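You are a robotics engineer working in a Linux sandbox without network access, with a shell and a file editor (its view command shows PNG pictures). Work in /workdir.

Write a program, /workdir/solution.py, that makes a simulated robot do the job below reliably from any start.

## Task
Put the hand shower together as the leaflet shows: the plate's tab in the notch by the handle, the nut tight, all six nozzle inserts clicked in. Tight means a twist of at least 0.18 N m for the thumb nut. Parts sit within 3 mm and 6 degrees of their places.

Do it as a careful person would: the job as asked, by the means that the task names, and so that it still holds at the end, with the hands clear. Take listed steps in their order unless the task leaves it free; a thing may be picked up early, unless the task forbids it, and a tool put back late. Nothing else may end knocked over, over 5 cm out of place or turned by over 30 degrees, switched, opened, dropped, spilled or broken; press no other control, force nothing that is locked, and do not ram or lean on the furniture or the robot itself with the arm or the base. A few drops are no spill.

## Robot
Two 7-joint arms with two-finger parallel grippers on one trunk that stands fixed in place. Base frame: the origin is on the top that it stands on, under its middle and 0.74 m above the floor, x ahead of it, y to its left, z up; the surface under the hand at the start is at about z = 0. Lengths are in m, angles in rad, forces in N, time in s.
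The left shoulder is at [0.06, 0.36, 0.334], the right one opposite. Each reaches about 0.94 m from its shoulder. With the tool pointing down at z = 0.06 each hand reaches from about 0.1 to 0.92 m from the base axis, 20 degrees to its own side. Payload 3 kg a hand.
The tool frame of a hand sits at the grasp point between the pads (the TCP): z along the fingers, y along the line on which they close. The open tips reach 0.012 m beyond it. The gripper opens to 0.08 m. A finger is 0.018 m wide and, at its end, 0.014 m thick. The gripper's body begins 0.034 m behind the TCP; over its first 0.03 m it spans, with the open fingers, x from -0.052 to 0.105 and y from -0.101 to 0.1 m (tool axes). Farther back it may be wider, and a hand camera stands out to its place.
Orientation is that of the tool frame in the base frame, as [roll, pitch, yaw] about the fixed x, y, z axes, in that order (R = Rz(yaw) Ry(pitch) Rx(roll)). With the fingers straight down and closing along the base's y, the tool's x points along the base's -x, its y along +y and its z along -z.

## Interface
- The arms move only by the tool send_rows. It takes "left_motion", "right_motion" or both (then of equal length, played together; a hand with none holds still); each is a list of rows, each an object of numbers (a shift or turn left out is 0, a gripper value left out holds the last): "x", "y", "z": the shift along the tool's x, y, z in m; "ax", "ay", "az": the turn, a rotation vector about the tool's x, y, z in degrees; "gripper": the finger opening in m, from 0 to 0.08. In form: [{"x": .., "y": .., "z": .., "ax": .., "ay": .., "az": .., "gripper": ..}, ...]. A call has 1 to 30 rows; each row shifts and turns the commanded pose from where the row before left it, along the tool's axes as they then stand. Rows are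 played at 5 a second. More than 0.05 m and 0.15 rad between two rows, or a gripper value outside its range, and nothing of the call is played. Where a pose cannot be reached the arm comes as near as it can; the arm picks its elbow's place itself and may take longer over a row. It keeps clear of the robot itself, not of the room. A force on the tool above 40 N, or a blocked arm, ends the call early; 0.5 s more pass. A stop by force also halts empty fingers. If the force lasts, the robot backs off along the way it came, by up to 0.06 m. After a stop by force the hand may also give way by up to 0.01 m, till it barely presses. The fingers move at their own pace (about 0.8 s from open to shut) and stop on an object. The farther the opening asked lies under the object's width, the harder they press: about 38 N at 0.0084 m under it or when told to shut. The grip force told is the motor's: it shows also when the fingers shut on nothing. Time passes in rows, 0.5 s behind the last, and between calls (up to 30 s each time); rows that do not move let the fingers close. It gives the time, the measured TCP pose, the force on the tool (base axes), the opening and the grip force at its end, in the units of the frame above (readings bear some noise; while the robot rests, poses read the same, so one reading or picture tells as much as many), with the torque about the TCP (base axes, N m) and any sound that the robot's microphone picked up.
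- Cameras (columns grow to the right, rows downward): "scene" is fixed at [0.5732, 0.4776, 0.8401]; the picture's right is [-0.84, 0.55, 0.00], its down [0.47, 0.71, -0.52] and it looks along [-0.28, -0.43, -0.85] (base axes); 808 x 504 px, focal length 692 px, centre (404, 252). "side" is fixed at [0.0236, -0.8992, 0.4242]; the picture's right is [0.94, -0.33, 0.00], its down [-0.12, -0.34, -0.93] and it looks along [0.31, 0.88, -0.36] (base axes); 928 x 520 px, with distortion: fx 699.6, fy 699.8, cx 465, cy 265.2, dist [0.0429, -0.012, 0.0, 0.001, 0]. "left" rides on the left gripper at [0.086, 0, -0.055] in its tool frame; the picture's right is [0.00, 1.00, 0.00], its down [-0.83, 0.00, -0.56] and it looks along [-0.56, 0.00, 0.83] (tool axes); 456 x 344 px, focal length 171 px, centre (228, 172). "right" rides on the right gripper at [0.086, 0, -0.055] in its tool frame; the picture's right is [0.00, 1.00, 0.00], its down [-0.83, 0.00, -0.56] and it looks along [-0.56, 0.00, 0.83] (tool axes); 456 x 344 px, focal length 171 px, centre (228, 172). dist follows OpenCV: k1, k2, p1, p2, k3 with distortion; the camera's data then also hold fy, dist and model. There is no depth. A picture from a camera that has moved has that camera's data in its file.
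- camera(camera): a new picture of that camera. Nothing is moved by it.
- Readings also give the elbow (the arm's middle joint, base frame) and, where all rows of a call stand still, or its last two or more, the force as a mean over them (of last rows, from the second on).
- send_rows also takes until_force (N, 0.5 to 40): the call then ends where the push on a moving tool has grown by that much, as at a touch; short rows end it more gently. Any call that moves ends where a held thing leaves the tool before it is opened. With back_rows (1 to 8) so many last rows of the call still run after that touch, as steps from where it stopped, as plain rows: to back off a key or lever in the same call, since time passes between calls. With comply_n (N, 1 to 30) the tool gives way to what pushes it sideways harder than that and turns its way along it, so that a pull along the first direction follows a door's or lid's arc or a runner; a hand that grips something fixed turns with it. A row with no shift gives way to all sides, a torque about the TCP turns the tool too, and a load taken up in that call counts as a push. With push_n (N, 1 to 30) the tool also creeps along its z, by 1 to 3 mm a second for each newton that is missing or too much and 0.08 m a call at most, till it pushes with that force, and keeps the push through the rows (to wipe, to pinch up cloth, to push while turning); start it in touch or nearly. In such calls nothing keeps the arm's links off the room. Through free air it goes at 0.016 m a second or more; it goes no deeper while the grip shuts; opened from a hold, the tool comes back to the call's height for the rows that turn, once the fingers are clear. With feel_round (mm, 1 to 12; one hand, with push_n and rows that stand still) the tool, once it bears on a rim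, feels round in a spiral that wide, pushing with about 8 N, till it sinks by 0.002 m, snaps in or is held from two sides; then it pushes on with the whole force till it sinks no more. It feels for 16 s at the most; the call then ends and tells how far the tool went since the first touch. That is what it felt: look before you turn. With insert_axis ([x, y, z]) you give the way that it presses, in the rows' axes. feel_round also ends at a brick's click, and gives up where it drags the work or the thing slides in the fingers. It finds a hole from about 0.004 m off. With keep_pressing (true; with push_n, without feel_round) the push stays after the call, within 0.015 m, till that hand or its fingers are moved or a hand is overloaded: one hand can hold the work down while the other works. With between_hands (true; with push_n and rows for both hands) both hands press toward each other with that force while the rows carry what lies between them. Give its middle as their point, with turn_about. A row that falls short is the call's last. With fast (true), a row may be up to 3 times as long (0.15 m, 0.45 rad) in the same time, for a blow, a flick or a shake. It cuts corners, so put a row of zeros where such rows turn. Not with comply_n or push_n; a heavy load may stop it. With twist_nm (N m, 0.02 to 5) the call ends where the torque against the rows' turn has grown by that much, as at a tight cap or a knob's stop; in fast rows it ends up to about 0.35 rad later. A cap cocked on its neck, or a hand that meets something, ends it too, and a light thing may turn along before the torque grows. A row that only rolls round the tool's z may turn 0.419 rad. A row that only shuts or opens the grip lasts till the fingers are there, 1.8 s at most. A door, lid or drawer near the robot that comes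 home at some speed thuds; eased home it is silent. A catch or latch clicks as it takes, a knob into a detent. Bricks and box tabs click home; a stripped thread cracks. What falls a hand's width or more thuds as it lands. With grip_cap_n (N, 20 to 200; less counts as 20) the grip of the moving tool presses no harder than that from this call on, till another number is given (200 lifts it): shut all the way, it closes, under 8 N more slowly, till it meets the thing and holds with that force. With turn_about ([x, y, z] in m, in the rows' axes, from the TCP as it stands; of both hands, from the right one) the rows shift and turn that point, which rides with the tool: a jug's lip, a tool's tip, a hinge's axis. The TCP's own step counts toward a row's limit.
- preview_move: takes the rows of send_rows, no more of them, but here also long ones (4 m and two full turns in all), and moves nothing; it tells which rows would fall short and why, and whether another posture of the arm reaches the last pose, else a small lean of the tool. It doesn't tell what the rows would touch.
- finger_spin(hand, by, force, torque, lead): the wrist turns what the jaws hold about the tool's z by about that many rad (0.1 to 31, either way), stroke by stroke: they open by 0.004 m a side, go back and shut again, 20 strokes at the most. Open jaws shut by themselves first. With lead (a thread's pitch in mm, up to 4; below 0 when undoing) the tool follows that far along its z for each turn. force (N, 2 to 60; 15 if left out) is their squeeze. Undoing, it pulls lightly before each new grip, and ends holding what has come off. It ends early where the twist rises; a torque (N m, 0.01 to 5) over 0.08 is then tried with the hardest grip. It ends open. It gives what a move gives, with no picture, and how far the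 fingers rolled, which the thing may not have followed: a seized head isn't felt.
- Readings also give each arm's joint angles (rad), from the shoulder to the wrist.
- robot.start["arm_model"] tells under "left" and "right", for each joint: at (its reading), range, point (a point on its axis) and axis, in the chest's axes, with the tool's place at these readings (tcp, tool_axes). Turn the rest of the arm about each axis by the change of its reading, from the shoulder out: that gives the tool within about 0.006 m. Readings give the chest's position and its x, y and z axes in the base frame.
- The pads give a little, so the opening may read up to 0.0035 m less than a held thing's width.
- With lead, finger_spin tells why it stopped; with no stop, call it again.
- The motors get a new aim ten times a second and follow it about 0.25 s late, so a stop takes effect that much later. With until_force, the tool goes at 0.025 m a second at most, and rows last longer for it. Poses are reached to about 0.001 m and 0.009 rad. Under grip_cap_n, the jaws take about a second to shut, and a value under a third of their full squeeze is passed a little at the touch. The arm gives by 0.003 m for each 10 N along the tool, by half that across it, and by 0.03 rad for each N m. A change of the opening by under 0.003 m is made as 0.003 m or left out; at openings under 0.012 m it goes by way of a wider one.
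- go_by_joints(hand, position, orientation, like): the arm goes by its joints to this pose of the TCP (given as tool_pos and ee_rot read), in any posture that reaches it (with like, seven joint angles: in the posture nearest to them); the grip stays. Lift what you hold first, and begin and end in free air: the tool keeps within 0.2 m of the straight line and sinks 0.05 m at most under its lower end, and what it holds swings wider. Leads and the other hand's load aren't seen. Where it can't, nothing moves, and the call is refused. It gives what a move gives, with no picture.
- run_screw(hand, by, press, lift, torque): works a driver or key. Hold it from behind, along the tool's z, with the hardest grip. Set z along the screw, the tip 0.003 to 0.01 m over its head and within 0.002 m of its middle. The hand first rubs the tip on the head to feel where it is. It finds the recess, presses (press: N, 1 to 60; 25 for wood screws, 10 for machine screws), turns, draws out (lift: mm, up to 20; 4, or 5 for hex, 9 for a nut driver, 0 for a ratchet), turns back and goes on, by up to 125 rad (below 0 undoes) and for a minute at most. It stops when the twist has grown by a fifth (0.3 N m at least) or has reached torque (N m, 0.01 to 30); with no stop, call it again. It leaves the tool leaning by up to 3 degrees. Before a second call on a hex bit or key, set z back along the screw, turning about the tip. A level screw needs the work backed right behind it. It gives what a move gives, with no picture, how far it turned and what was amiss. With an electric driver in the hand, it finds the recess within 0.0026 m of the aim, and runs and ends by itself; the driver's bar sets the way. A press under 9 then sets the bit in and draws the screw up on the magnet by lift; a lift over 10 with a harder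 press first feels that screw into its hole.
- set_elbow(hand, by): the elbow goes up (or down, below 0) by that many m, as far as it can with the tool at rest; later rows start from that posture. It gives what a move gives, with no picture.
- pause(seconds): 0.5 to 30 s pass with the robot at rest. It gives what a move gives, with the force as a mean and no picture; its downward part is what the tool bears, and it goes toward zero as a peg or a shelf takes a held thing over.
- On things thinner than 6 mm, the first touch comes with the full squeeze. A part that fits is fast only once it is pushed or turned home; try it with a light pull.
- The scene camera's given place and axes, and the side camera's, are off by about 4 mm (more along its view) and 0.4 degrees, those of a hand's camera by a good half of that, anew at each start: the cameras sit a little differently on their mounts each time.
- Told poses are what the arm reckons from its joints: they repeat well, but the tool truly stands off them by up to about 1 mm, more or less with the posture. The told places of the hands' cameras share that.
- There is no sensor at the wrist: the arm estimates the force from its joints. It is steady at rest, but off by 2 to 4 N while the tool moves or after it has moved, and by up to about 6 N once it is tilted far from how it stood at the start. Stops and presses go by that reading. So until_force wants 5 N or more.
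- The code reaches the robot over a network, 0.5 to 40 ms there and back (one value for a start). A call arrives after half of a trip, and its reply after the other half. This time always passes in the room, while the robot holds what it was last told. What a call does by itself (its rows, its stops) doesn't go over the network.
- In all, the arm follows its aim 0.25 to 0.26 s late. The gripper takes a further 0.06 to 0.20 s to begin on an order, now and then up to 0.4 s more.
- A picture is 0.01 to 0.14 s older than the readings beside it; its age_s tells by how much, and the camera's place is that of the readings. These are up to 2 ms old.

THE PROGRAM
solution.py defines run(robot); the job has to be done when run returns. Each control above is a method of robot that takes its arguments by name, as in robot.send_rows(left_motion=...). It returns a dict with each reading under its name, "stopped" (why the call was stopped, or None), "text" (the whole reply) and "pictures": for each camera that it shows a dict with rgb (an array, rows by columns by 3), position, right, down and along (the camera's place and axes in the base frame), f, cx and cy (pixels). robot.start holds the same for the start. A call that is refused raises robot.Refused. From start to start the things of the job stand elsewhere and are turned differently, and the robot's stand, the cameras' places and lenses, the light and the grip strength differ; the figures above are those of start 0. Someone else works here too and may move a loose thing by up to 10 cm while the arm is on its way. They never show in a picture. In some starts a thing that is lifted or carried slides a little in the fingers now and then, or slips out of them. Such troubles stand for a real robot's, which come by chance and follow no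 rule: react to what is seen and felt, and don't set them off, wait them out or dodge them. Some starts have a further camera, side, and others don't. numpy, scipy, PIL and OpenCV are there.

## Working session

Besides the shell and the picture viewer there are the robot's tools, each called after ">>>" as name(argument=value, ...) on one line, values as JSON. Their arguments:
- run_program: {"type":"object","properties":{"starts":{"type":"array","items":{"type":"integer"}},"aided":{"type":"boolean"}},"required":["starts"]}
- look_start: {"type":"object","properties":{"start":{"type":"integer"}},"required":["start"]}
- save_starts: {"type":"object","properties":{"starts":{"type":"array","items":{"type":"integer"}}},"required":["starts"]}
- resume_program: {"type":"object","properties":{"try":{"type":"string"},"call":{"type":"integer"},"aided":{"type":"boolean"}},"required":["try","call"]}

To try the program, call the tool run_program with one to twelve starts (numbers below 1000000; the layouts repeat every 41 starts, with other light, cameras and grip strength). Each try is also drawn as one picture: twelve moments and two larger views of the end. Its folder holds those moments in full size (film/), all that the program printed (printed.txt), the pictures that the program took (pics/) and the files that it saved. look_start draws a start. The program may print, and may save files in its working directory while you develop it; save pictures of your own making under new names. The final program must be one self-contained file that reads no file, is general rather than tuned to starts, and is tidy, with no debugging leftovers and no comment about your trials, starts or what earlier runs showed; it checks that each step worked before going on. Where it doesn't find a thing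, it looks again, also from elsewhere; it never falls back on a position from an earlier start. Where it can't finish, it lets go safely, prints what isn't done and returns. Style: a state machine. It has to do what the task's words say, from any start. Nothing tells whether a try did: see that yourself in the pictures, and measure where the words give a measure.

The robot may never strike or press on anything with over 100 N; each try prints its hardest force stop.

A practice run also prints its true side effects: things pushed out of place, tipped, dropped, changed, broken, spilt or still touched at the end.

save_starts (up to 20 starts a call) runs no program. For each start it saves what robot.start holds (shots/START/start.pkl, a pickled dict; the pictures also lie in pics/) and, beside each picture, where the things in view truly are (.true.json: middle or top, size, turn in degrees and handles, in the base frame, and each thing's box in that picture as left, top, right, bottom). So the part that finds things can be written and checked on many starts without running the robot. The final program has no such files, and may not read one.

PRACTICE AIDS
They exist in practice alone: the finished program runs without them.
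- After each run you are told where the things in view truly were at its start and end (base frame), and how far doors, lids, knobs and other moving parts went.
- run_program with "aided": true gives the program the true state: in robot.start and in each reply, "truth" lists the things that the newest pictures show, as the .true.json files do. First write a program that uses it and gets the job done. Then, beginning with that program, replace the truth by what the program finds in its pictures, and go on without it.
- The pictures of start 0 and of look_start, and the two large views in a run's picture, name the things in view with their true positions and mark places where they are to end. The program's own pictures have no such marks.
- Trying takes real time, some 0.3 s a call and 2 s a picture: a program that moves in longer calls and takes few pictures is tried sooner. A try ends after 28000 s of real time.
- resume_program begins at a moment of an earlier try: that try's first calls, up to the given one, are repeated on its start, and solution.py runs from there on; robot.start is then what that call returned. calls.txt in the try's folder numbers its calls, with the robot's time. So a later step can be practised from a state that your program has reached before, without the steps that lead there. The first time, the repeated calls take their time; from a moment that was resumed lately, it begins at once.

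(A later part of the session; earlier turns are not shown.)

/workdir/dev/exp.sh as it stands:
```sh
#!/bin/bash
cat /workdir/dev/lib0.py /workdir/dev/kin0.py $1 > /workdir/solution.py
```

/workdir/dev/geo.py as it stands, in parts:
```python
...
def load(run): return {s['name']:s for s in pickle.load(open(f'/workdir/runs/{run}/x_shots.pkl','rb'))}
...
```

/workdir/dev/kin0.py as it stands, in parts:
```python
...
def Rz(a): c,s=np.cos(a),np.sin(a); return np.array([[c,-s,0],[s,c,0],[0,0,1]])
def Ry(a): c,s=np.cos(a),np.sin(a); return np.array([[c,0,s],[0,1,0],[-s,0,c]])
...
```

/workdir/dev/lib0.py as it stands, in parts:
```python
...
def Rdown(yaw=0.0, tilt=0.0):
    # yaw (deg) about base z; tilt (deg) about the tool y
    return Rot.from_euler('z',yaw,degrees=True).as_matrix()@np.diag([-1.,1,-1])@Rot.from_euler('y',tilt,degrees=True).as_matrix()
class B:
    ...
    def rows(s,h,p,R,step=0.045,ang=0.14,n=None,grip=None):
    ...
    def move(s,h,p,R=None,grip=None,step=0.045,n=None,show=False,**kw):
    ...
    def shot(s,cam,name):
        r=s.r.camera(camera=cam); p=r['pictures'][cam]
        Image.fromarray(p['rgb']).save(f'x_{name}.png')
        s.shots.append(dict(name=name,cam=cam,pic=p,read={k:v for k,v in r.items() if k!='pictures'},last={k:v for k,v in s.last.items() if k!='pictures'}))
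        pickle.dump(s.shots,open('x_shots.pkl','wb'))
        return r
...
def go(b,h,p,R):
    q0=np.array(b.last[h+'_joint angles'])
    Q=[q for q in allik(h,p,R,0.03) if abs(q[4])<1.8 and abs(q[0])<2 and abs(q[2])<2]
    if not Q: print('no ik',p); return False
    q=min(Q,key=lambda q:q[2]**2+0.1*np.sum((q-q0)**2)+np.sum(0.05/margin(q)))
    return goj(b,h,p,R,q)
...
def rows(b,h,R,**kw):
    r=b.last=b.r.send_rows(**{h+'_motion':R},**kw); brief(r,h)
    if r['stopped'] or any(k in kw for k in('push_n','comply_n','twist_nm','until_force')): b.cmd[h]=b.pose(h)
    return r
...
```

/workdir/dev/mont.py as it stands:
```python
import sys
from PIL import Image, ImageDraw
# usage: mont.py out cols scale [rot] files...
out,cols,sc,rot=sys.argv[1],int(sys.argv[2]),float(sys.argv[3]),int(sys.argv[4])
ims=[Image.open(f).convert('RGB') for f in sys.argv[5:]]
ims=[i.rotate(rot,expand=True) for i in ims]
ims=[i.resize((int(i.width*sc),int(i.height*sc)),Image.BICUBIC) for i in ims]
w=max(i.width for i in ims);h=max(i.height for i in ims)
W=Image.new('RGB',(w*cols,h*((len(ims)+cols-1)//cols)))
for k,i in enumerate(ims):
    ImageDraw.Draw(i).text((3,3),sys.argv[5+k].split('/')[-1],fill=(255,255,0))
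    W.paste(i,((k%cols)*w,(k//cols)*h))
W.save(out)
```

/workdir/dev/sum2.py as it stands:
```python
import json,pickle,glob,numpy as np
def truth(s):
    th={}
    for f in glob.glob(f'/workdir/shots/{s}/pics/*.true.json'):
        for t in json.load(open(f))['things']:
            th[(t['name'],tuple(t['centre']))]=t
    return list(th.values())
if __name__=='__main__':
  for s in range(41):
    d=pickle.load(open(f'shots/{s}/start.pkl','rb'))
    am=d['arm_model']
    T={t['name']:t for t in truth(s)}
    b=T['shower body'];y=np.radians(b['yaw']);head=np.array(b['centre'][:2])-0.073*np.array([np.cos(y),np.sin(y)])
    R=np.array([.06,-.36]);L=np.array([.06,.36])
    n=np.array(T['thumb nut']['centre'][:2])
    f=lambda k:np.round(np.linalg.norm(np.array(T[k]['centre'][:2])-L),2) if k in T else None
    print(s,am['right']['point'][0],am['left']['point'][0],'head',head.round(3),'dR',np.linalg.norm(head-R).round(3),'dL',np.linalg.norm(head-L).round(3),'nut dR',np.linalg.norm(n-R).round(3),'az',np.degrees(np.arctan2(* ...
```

```bash
cd /workdir; cat > dev/t7.py <<'E'
import sys;sys.path.insert(0,'dev')
from sum2 import *
from kin0 import *
np.set_printoptions(precision=3,suppress=True,linewidth=200)
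for s in range(41):
    d=pickle.load(open(f'shots/{s}/start.pkl','rb'));T=truth(s);L=[t for t in T if t['name']=='leaflet'][0]
    y=np.radians(L['yaw']+90);n=np.array([np.cos(y),np.sin(y)]);u=np.array([-n[1],n[0]]);c=np.array(L['centre'][:2])-.091*n
    rel=lambda p:np.array([(p[:2]-c)@n,(p[:2]-c)@u])
    near=max([(rel(np.array(t['centre']))[0],t['name']) for t in T if t['name']!='leaflet' and abs(rel(np.array(t['centre']))[1])<.3])
    print(s,'L',np.array(d['left_tool_pos']),rel(np.array(d['left_tool_pos'])),'yaw %.0f'%np.degrees(d['left_ee_rot'][2]),'R',np.array(d['right_tool_pos']),rel(np.array(d['right_tool_pos'])),'foot',c,L['yaw'],'%.3f %s'%near,list(d['pictures'])[-1])
E
python dev/t7.py; python dev/mont.py dev/m.png 6 0.7 0 $(for s in 0 2 4 6 8 10 12 14 16 18 20 22 24 26 28 30 32 34 36 38 40 41 42 43; do echo shots/$s/pics/000_right.png; done)
```

```text
0 L [0.663 0.032 0.251] [0.205 0.13 ] yaw -180 R [ 0.452 -0.487  0.287] [-0.05  -0.368] foot [ 0.47  -0.116] -85.0 -0.079 nozzle insert side
1 L [ 0.615 -0.074  0.319] [0.133 0.114] yaw 180 R [ 0.466 -0.515  0.349] [ 0.007 -0.335] foot [ 0.476 -0.18 ] -93.0 -0.062 nozzle insert side
2 L [ 0.63  -0.031  0.325] [0.117 0.052] yaw 180 R [ 0.403 -0.525  0.242] [-0.084 -0.453] foot [ 0.511 -0.077] -93.0 -0.097 nozzle insert side
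3 L [ 0.594 -0.018  0.26 ] [0.1   0.267] yaw 180 R [ 0.341 -0.423  0.29 ] [-0.168 -0.13 ] foot [ 0.504 -0.288] -88.0 -0.108 nozzle insert side
4 L [ 0.553 -0.086  0.286] [0.038 0.137] yaw -180 R [ 0.484 -0.5    0.264] [-0.024 -0.278] foot [ 0.513 -0.222] -91.0 -0.108 nozzle insert side
5 L [ 0.476 -0.096  0.26 ] [-0.021  0.095] yaw 180 R [ 0.346 -0.468  0.308] [-0.144 -0.279] foot [ 0.495 -0.191] -91.0 -0.089 nozzle insert side
6 L [ 0.485 -0.     0.302] [0.011 0.041] yaw 180 R [ 0.374 -0.526  0.289] [-0.054 -0.492] foot [ 0.47 -0.04] -95.0 -0.118 face plate side
7 L [ 0.516 -0.085  0.31 ] [0.033 0.199] yaw -180 R [ 0.392 -0.445  0.261] [-0.104 -0.157] foot [ 0.49  -0.284] -88.0 -0.094 nozzle insert side
8 L [ 0.594 -0.11   0.288] [0.086 0.135] yaw 180 R [ 0.392 -0.575  0.277] [-0.14  -0.319] foot [ 0.515 -0.249] -87.0 -0.071 nozzle insert side
9 L [ 0.556 -0.063  0.322] [0.056 0.102] yaw -180 R [ 0.371 -0.521  0.29 ] [-0.137 -0.352] foot [ 0.502 -0.167] -89.0 -0.105 nozzle insert side
10 L [ 0.557 -0.052  0.27 ] [0.046 0.205] yaw 180 R [ 0.348 -0.459  0.318] [-0.126 -0.218] foot [ 0.493 -0.252] -95.0 -0.067 nozzle insert side
11 L [ 0.555 -0.074  0.299] [0.069 0.144] yaw 180 R [ 0.389 -0.559  0.316] [-0.155 -0.317] foot [ 0.504 -0.226] -83.0 -0.096 face plate side
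12 L [ 0.591 -0.064  0.279] [0.069 0.227] yaw -180 R [ 0.432 -0.518  0.306] [-0.058 -0.237] foot [ 0.506 -0.286] -94.0 -0.088 nozzle insert side
13 L [ 0.484 -0.029  0.305] [0.027 0.081] yaw 180 R [ 0.378 -0.531  0.319] [-0.053 -0.426] foot [ 0.453 -0.108] -93.0 -0.088 nozzle insert side
14 L [ 0.55  -0.002  0.292] [0.068 0.117] yaw 180 R [ 0.387 -0.551  0.285] [-0.057 -0.442] foot [ 0.474 -0.114] -94.0 -0.127 face plate side
15 L [ 0.543 -0.014  0.242] [0.034 0.039] yaw 180 R [ 0.348 -0.409  0.285] [-0.147 -0.363] foot [ 0.508 -0.052] -92.0 -0.097 nozzle insert side
16 L [ 0.621 -0.034  0.344] [0.15  0.228] yaw 180 R [ 0.39  -0.547  0.306] [-0.072 -0.29 ] foot [ 0.467 -0.258] -91.0 -0.061 nozzle insert side
17 L [ 0.546 -0.09   0.318] [0.062 0.098] yaw -180 R [ 0.442 -0.543  0.318] [-0.059 -0.351] foot [ 0.488 -0.19 ] -88.0 -0.095 nozzle insert side
18 L [ 0.597 -0.055  0.324] [0.096 0.01 ] yaw -180 R [ 0.414 -0.523  0.352] [-0.135 -0.437] foot [ 0.502 -0.075] -84.0 -0.135 face plate side
19 L [ 0.543 -0.031  0.274] [0.04  0.257] yaw -180 R [ 0.434 -0.458  0.352] [-0.016 -0.18 ] foot [ 0.472 -0.281] -97.0 -0.039 nozzle insert side
20 L [ 0.484 -0.029  0.311] [-0.01   0.065] yaw 180 R [ 0.342 -0.436  0.302] [-0.08 -0.36] foot [ 0.483 -0.095] -100.0 -0.032 nozzle insert side
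21 L [ 0.525 -0.101  0.313] [ 0.061 -0.009] yaw 180 R [ 0.425 -0.52   0.352] [-0.061 -0.421] foot [ 0.464 -0.096] -87.0 -0.075 nozzle insert side
22 L [ 0.557 -0.052  0.272] [ 0.073 -0.027] yaw 180 R [ 0.453 -0.496  0.309] [-0.092 -0.453] foot [ 0.481 -0.035] -82.0 -0.120 nozzle insert side
23 L [ 0.551 -0.101  0.327] [0.022 0.093] yaw 180 R [ 0.425 -0.555  0.268] [-0.072 -0.368] foot [ 0.522 -0.193] -94.0 -0.051 nozzle insert side
24 L [ 0.552 -0.087  0.301] [ 0.055 -0.041] yaw 180 R [ 0.44  -0.542  0.265] [-0.142 -0.466] foot [ 0.491 -0.057] -79.0 -0.128 face plate side
25 L [ 0.573 -0.082  0.32 ] [0.091 0.162] yaw -180 R [ 0.383 -0.552  0.258] [-0.057 -0.323] foot [ 0.468 -0.235] -95.0 -0.046 nozzle insert side
26 L [ 0.484 -0.034  0.318] [-0.037  0.067] yaw -180 R [ 0.423 -0.481  0.352] [-0.106 -0.378] foot [ 0.522 -0.101] -89.0 -0.129 face plate side
27 L [ 0.527 -0.018  0.26 ] [ 0.032 -0.062] yaw -180 R [ 0.367 -0.452  0.285] [-0.165 -0.48 ] foot [0.489 0.041] -85.0 -0.111 nozzle insert side
28 L [ 0.635 -0.051  0.296] [0.18  0.174] yaw -180 R [ 0.324 -0.418  0.318] [-0.167 -0.159] foot [ 0.473 -0.243] -84.0 -0.091 nozzle insert side
29 L [ 0.557 -0.052  0.289] [0.037 0.052] yaw -180 R [ 0.418 -0.516  0.262] [-0.181 -0.381] foot [ 0.53 -0.11] -80.0 -0.109 face plate side
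30 L [0.572 0.022 0.282] [0.068 0.111] yaw -180 R [ 0.458 -0.49   0.296] [-0.046 -0.401] foot [ 0.504 -0.089] -90.0 -0.103 nozzle insert side
31 L [ 0.552 -0.095  0.342] [0.075 0.064] yaw 180 R [ 0.393 -0.526  0.316] [-0.084 -0.367] foot [ 0.477 -0.159] -90.0 -0.076 nozzle insert side
32 L [ 0.654 -0.011  0.25 ] [0.172 0.104] yaw 180 R [ 0.435 -0.511  0.325] [-0.082 -0.38 ] foot [ 0.49  -0.126] -86.0 -0.110 nozzle insert side
33 L [ 0.518 -0.052  0.352] [0.032 0.216] yaw 180 R [ 0.45  -0.498  0.323] [-0.067 -0.225] foot [ 0.501 -0.269] -86.0 -0.107 face plate side
34 L [ 0.575 -0.024  0.273] [0.11 0.04] yaw -180 R [ 0.377 -0.489  0.303] [-0.105 -0.417] foot [ 0.467 -0.068] -88.0 -0.111 face plate side
35 L [ 0.557 -0.052  0.299] [0.095 0.181] yaw -180 R [ 0.439 -0.509  0.333] [-0.054 -0.267] foot [ 0.474 -0.239] -86.0 -0.086 nozzle insert side
36 L [ 0.542 -0.088  0.342] [0.026 0.064] yaw 180 R [ 0.381 -0.553  0.265] [-0.159 -0.392] foot [ 0.519 -0.154] -87.0 -0.131 face plate side
37 L [ 0.586 -0.031  0.298] [0.108 0.176] yaw 180 R [ 0.435 -0.495  0.352] [-0.019 -0.296] foot [ 0.469 -0.201] -93.0 -0.053 nozzle insert side
38 L [ 0.581 -0.006  0.292] [0.123 0.069] yaw 180 R [ 0.446 -0.502  0.31 ] [ 0.015 -0.434] foot [ 0.454 -0.068] -93.0 -0.113 face plate side
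39 L [ 0.548 -0.01   0.29 ] [0.071 0.09 ] yaw 180 R [ 0.429 -0.529  0.344] [-0.136 -0.401] foot [ 0.493 -0.111] -80.0 -0.128 face plate side
40 L [ 0.638 -0.001  0.277] [0.176 0.25 ] yaw -180 R [ 0.404 -0.561  0.296] [-0.019 -0.324] foot [ 0.445 -0.239] -94.0 -0.077 nozzle insert side
```

View /workdir/dev/m.png

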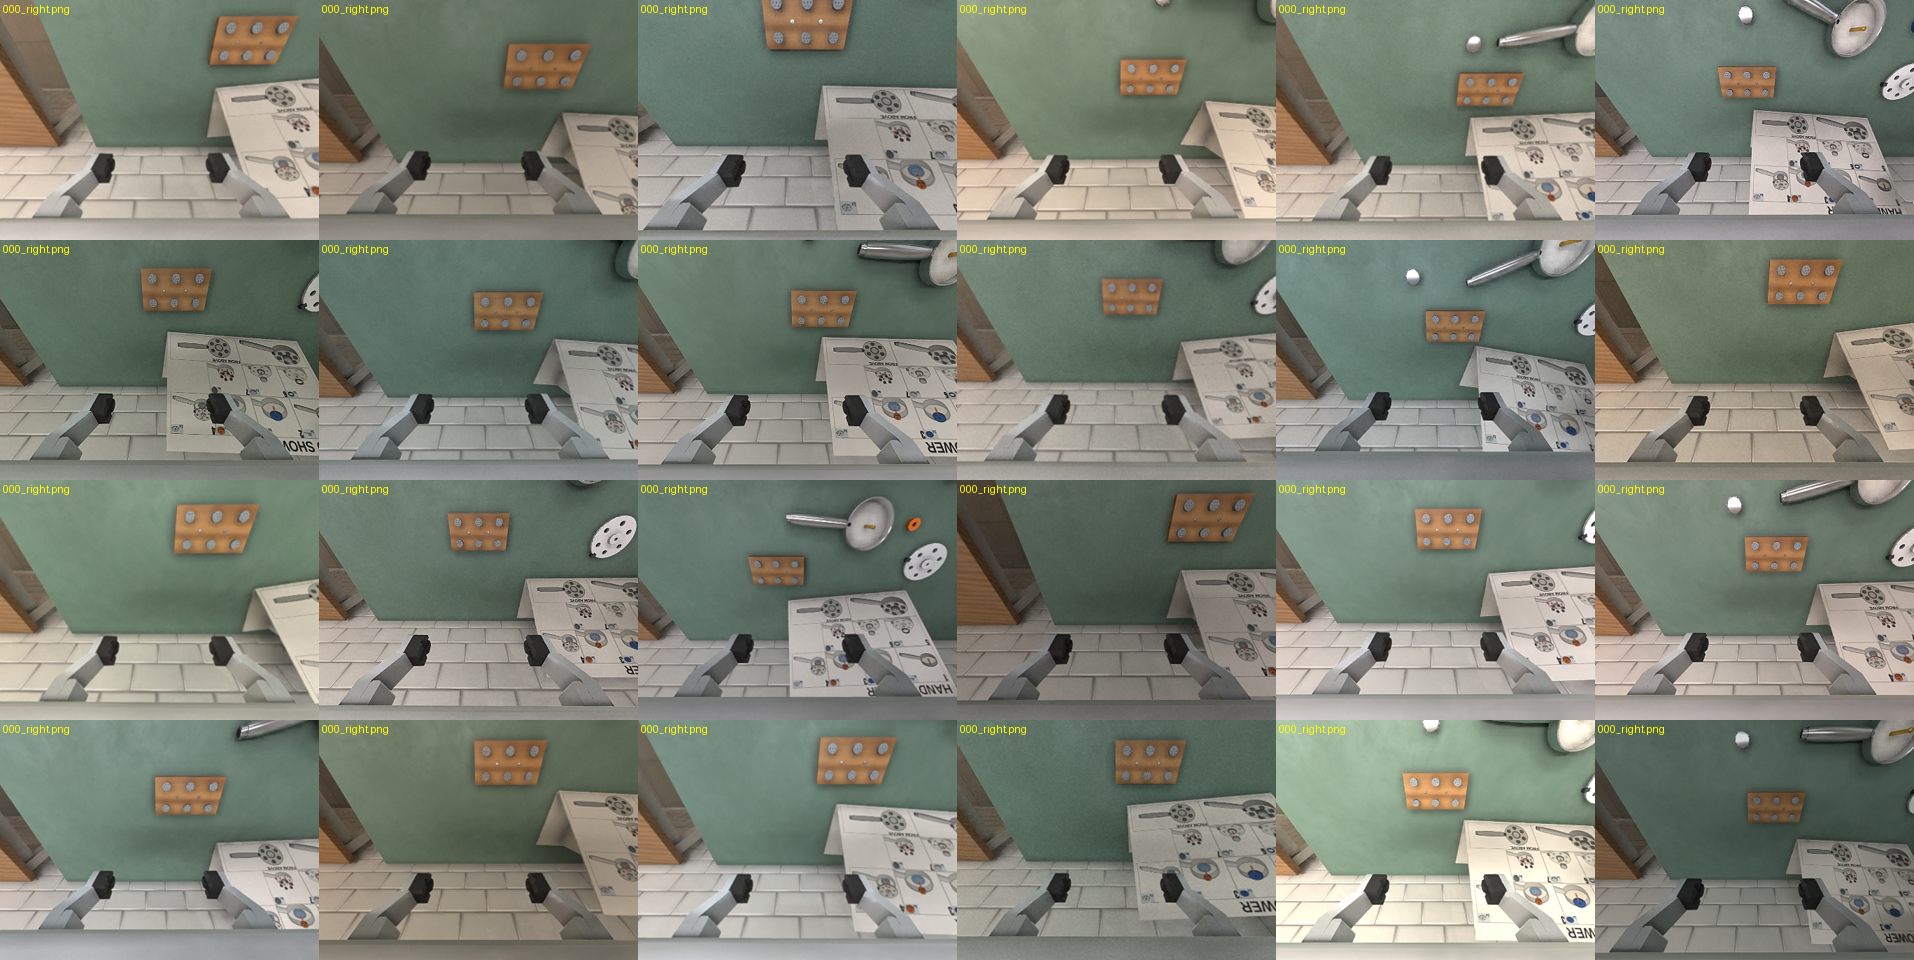

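```bash
cd /workdir/dev; python t4.py | tail -7; cd ..; python dev/mont.py dev/m.png 3 0.75 0 runs/007_start1/x_cab{0,1,2}.png shots/{0,32,28,40,16,13}/pics/000_scene.png; python -c "
import pickle
for s in (0,1,2,3,10,14,42):
    d=pickle.load(open(f'shots/{s}/start.pkl','rb'))
    for h in('left','right'):
        p=d['pictures'][h];print(s,h,p['f'],p['cx'],p['cy'],p['rgb'].shape,[k for k in p if k in('fy','dist')],(p['position']-d[h+'_tool_pos']).round(4),p['along'].round(3))
"
```

```text
ins [ 400.556 -481.981   18.075    9.261    9.646    9.034] 0.4302024894180233 141
nut [ 239.285 -491.043   10.873   14.457] 0.9039669978583136 105
table corner [0.731 0.447 0.   ] [0.729 0.449 0.   ]
leaflet foot [0.487 0.031 0.   ] [ 0.465 -0.397  0.   ] top [0.627 0.025 0.267]
bracket [ 0.724 -0.574  0.577] [ 0.375 -0.058  0.305]
post [0.07  0.023 0.101] [ 0.085 -0.019  0.106] [-0.031 -0.     0.213]
[ 0.054 -0.008  0.   ] [0.048 0.01  0.   ]
0 left 171.3 228.0 172.0 (344, 456, 3) [] [-0.0853 -0.0001  0.0544] [ 0.563  0.001 -0.827]
0 right 171.3 228.0 172.0 (344, 456, 3) [] [-0.0859 -0.0002  0.0546] [ 0.564  0.001 -0.826]
1 left 171.3 228.0 172.0 (344, 456, 3) [] [-0.0858  0.0002  0.0541] [ 0.563 -0.003 -0.827]
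1 right 171.3 228.0 172.0 (344, 456, 3) [] [-0.085   0.0002  0.0542] [ 0.563 -0.004 -0.826]
2 left 171.3 228.0 172.0 (344, 456, 3) [] [-0.0862  0.      0.054 ] [ 0.563 -0.002 -0.826]
2 right 171.3 228.0 172.0 (344, 456, 3) [] [-0.0857  0.0003  0.0544] [ 0.563 -0.001 -0.827]
3 left 171.3 228.0 172.0 (344, 456, 3) [] [-0.0861  0.0001  0.0539] [ 0.565  0.001 -0.825]
3 right 171.3 228.0 172.0 (344, 456, 3) [] [-0.0852  0.0003  0.0547] [ 0.562  0.    -0.827]
10 left 171.3 228.0 172.0 (344, 456, 3) [] [-0.0853  0.0007  0.0545] [ 0.561  0.    -0.828]
10 right 171.3 228.0 172.0 (344, 456, 3) [] [-0.0851 -0.0002  0.0548] [ 0.561 -0.001 -0.828]
14 left 171.3 228.0 172.0 (344, 456, 3) [] [-0.0853 -0.0003  0.0545] [ 0.562 -0.002 -0.827]
14 right 171.3 228.0 172.0 (344, 456, 3) [] [-0.086  -0.0003  0.0546] [ 0.562  0.    -0.827]
42 left 171.3 228.0 172.0 (344, 456, 3) [] [-0.0861 -0.0002  0.0543] [ 0.562  0.    -0.827]
42 right 171.3 228.0 172.0 (344, 456, 3) [] [-0.0857  0.0004  0.0548] [ 0.562 -0.    -0.827]
```

View /workdir/dev/m.png

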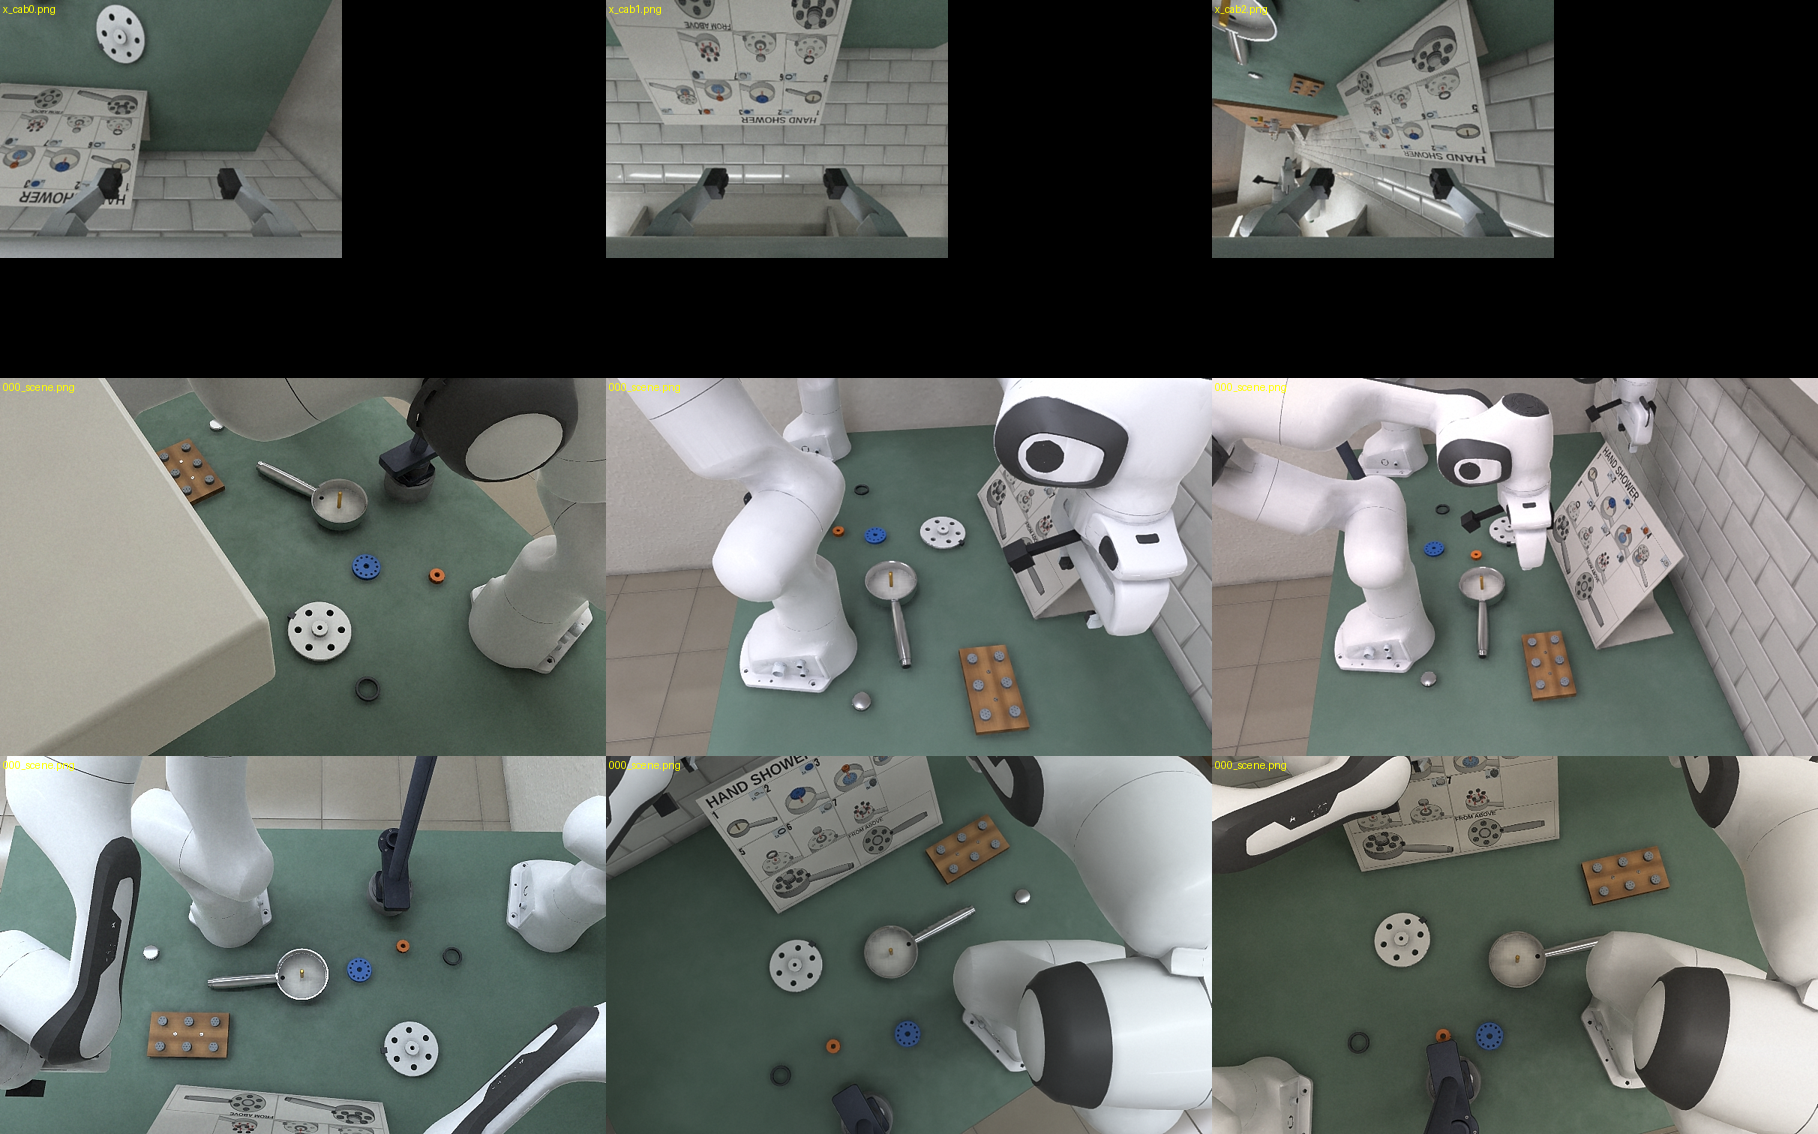

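```bash
cd /workdir; cat > dev/e2.py <<'E'
import re
def pose(az,r,z,lean,tw):
    a=np.radians(az);p=np.array([r*np.cos(a),r*np.sin(a),z])
    return p,Rz(a)@Rdown(180+tw)@Ry(np.radians(lean))
def run(robot):
    b=B(robot); h='left'
    b.move('left',[0.42,0.1,0.33]); b.move('right',[0.35,-0.6,0.3])
    out=[]
    for tw0,leans in((0,(0,-10,-20,-28)),(180,(0,20,35,50))):
      for az in(0,-50,50):
        if not go(b,h,*pose(az*.6,.22,.1,0,tw0)): continue
        if az==0: b.shot('side','s%d'%tw0); b.shot('scene','c%d'%tw0)
        for lean in leans:
          s=''
          for tw in(-60,-30,0,30,60):
            c=b.cmd[h]
            a=pose(az*.7,.22,.04,lean,tw+tw0); rs=b.rows(h,*a,n=6,ang=1); b.cmd[h]=a
            a=pose(az,.16,.016,lean,tw+tw0); rs+=b.rows(h,*a,n=2); b.cmd[h]=a
            rs+=b.rows(h,*pose(az,.072,.016,lean,tw+tw0),n=22); b.cmd[h]=c
            t=robot.preview_move(left_motion=rs)['text']
            m=re.search(r'\(row (\d+): ([^;(]*).*?short by ([\d.]+) m and ([\d.]+)',t)
            if m:
                k=int(m[1]); r=.16-(k-8)*.004+float(m[3]); s+=' %.3f%s'%(r,'B' if 'body' in m[2] else 'j') if k>8 else '  e%d%s '%(k,m[2][:1]); out.append((az,lean,tw+tw0,k,r,t))
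            else: s+='  ok   '
          print(tw0,az,lean,s)
    pickle.dump(out,open('x_probe.pkl','wb'))
E
dev/exp.sh dev/e2.py; cat > dev/t8.py <<'E'
import sys;sys.path.insert(0,'dev')
from sum2 import *
for s in range(41):
    for t in truth(s):
        c=np.array(t['centre'][:2])
        if np.linalg.norm(c)<.15: print(s,t['name'],c,np.linalg.norm(c).round(3),np.degrees(np.arctan2(c[1],c[0])).round())
        if np.linalg.norm(c-[.06,.36])<.2: print(s,t['name'],c,'left base',np.linalg.norm(c-[.06,.36]).round(3))
E
python dev/t8.py
```

```text
0 rotor [0.099 0.207] left base 0.158
1 rotor [ 0.137 -0.061] 0.15 -24.0
2 rotor [0.113 0.091] 0.145 39.0
5 rotor [0.113 0.033] 0.118 16.0
9 flow disc [ 0.113 -0.043] 0.121 -21.0
10 rotor [ 0.105 -0.048] 0.115 -25.0
13 flow disc [ 0.069 -0.083] 0.108 -50.0
13 rotor [0.089 0.004] 0.089 3.0
14 rotor [ 0.082 -0.056] 0.099 -34.0
15 rotor [0.139 0.028] 0.142 11.0
19 rotor [0.118 0.016] 0.119 8.0
20 flow disc [ 0.102 -0.009] 0.102 -5.0
24 rotor [0.097 0.011] 0.098 6.0
30 rotor [0.077 0.098] 0.125 52.0
30 spray ring [0.207 0.264] left base 0.176
32 rotor [ 0.094 -0.029] 0.098 -17.0
34 rotor [0.094 0.079] 0.123 40.0
37 spray ring [0.136 0.186] left base 0.19
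38 rotor [0.081 0.048] 0.094 31.0
39 rotor [0.092 0.046] 0.103 27.0
40 rotor [0.124 0.027] 0.127 12.0
```

>>> run_program(starts=[13], aided=true)

```text
start 13: the program ran to its end; ended at 22 s after 132 calls; force stops 0; side effects: none; picture: runs/018_start13/film.png
truly, at the start (base frame, m): shower body middle [0.2, -0.243, 0.028], turned -90.0 degrees; flow disc middle [0.069, -0.083, 0.005], turned -110.0 degrees; rotor middle [0.089, 0.004, 0.006], turned -87.0 degrees; face plate middle [0.298, 0.043, 0.01], turned -58.0 degrees; spray ring middle [0.115, 0.167, 0.004], turned -88.0 degrees; nozzle insert middle [0.299, -0.375, 0.015], turned -90.0 degrees; nozzle insert middle [0.299, -0.43, 0.015], turned -90.0 degrees; nozzle insert middle [0.299, -0.485, 0.015], turned -90.0 degrees; nozzle insert middle [0.351, -0.375, 0.015], turned -90.0 degrees; nozzle insert middle [0.351, -0.43, 0.015], turned -90.0 degrees; nozzle insert middle [0.351, -0.485, 0.015], turned -90.0 degrees; thumb nut middle [0.063, -0.478, 0.006], turned -52.0 degrees; leaflet middle [0.544, -0.113, 0.133], turned -93.0 degrees
truly, at the end (base frame, m): shower body middle [0.2, -0.243, 0.028], turned -90.0 degrees; flow disc middle [0.069, -0.083, 0.005], turned -110.0 degrees; rotor middle [0.089, 0.004, 0.006], turned -87.0 degrees; face plate middle [0.298, 0.043, 0.01], turned -58.0 degrees; spray ring middle [0.115, 0.167, 0.004], turned -88.0 degrees; nozzle insert middle [0.299, -0.375, 0.015], turned -90.0 degrees; nozzle insert middle [0.299, -0.43, 0.015], turned -90.0 degrees; nozzle insert middle [0.299, -0.485, 0.015], turned -90.0 degrees; nozzle insert middle [0.351, -0.375, 0.015], turned -90.0 degrees; nozzle insert middle [0.351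, -0.43, 0.015], turned -90.0 degrees; nozzle insert middle [0.351, -0.485, 0.015], turned -90.0 degrees; thumb nut middle [0.063, -0.478, 0.006], turned -52.0 degrees; leaflet middle [0.544, -0.113, 0.133], turned -93.0 degrees
left to [0.42 0.1  0.33] err mm [-0.4  0.8 -0.2] deg [-0.07 -0.11 -0.  ] F [0.4, 0.8, 0.6] w 0.08 stop None t 1.5 []
right to [ 0.35 -0.6   0.3 ] err mm [-0.5 -0.2  0.5] deg [ 0.17  0.   -0.01] F [0.7, 0.2, 0.0] w 0.08 stop None t 2.4 []
goj [0.22 0.   0.1 ] [0.96, 0.068, 0.185, 2.745, -0.047, 0.328, -1.953] like [ 1.089  0.068  0.06   2.745 -0.013  0.329 -1.98 ] err [-0.5  0.3  0.1] 6.6 None
0 0 0  0.112B 0.084B 0.084B 0.084B 0.111B
0 0 -10  0.107B 0.076B 0.076B 0.076B 0.107B
0 0 -20  0.103B  ok     ok     ok    0.103B
0 0 -28  0.101B  ok     ok     ok    0.100B
goj [ 0.191 -0.11   0.1  ] [1.175, 0.26, 0.117, 2.44, -0.066, 0.445, -2.321] like [ 1.236  0.259  0.059  2.44  -0.035  0.444 -2.34 ] err [-0.126  0.4   -0.2  ] 8.6 None
0 -50 0  0.112B 0.084B 0.084B 0.084B 0.112B
0 -50 -10  0.108B 0.076B 0.079B 0.076B 0.108B
0 -50 -20  0.104B  ok     ok     ok    0.103B
0 -50 -28  0.100B  ok     ok     ok    0.101B
goj [0.191 0.11  0.1  ] [0.014, -0.578, 1.452, 2.981, 1.23, 0.614, -2.334] like [ 0.025 -0.55   1.435  2.984  1.196  0.59  -2.31 ] err [ 0.174 -0.1   -0.3  ] 11.7 None
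0 50 0  0.120B 0.095B 0.095B 0.124B 0.128B
0 50 -10  0.131B 0.115B  ok    0.100B 0.108B
0 50 -20  0.103B  ok     ok     ok    0.103B
0 50 -28  0.101B  ok     ok     ok    0.100B
goj [0.22 0.   0.1 ] [1.002, 0.068, 0.143, 2.745, -0.035, 0.328, 1.175] like [ 1.031  0.068  0.116  2.744 -0.024  0.329  1.17 ] err [0.2 0.4 0. ] 17.2 None
180 0 0  0.111B 0.091B 0.143B 0.092B 0.149B
180 0 20  0.103B 0.084B 0.096B 0.084B 0.103B
180 0 35  0.098B  ok     ok     ok    0.098B
180 0 50  0.095B  ok     ok     ok    0.095B
goj [ 0.191 -0.11   0.1  ] [1.189, 0.262, 0.105, 2.436, -0.056, 0.449, 0.815] like [ 1.215  0.259  0.079  2.44  -0.047  0.444  0.81 ] err [-0.526 -0.5   -0.1  ] 19.2 None
180 -50 0  0.111B 0.092B 0.144B 0.092B 0.142B
180 -50 20  0.104B 0.075B 0.104B 0.080B 0.103B
180 -50 35   e8t   ok     ok     ok    0.098B
180 -50 50   e6t   e8t   ok     ok    0.095B
goj [0.191 0.11  0.1  ] [0.023, -0.555, 1.436, 2.983, 1.203, 0.597, 0.827] like [ 0.031 -0.534  1.425  2.986  1.181  0.575  0.84 ] err [0.274 0.1   0.   ] 22.2 None
180 50 0  0.111B 0.096B 0.140B 0.127B  e8t 
180 50 20  0.103B 0.080B 0.104B 0.075B 0.104B
180 50 35  0.098B  ok     ok     ok     e7j 
180 50 50  0.096B  ok     ok     e8t   e7t
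```

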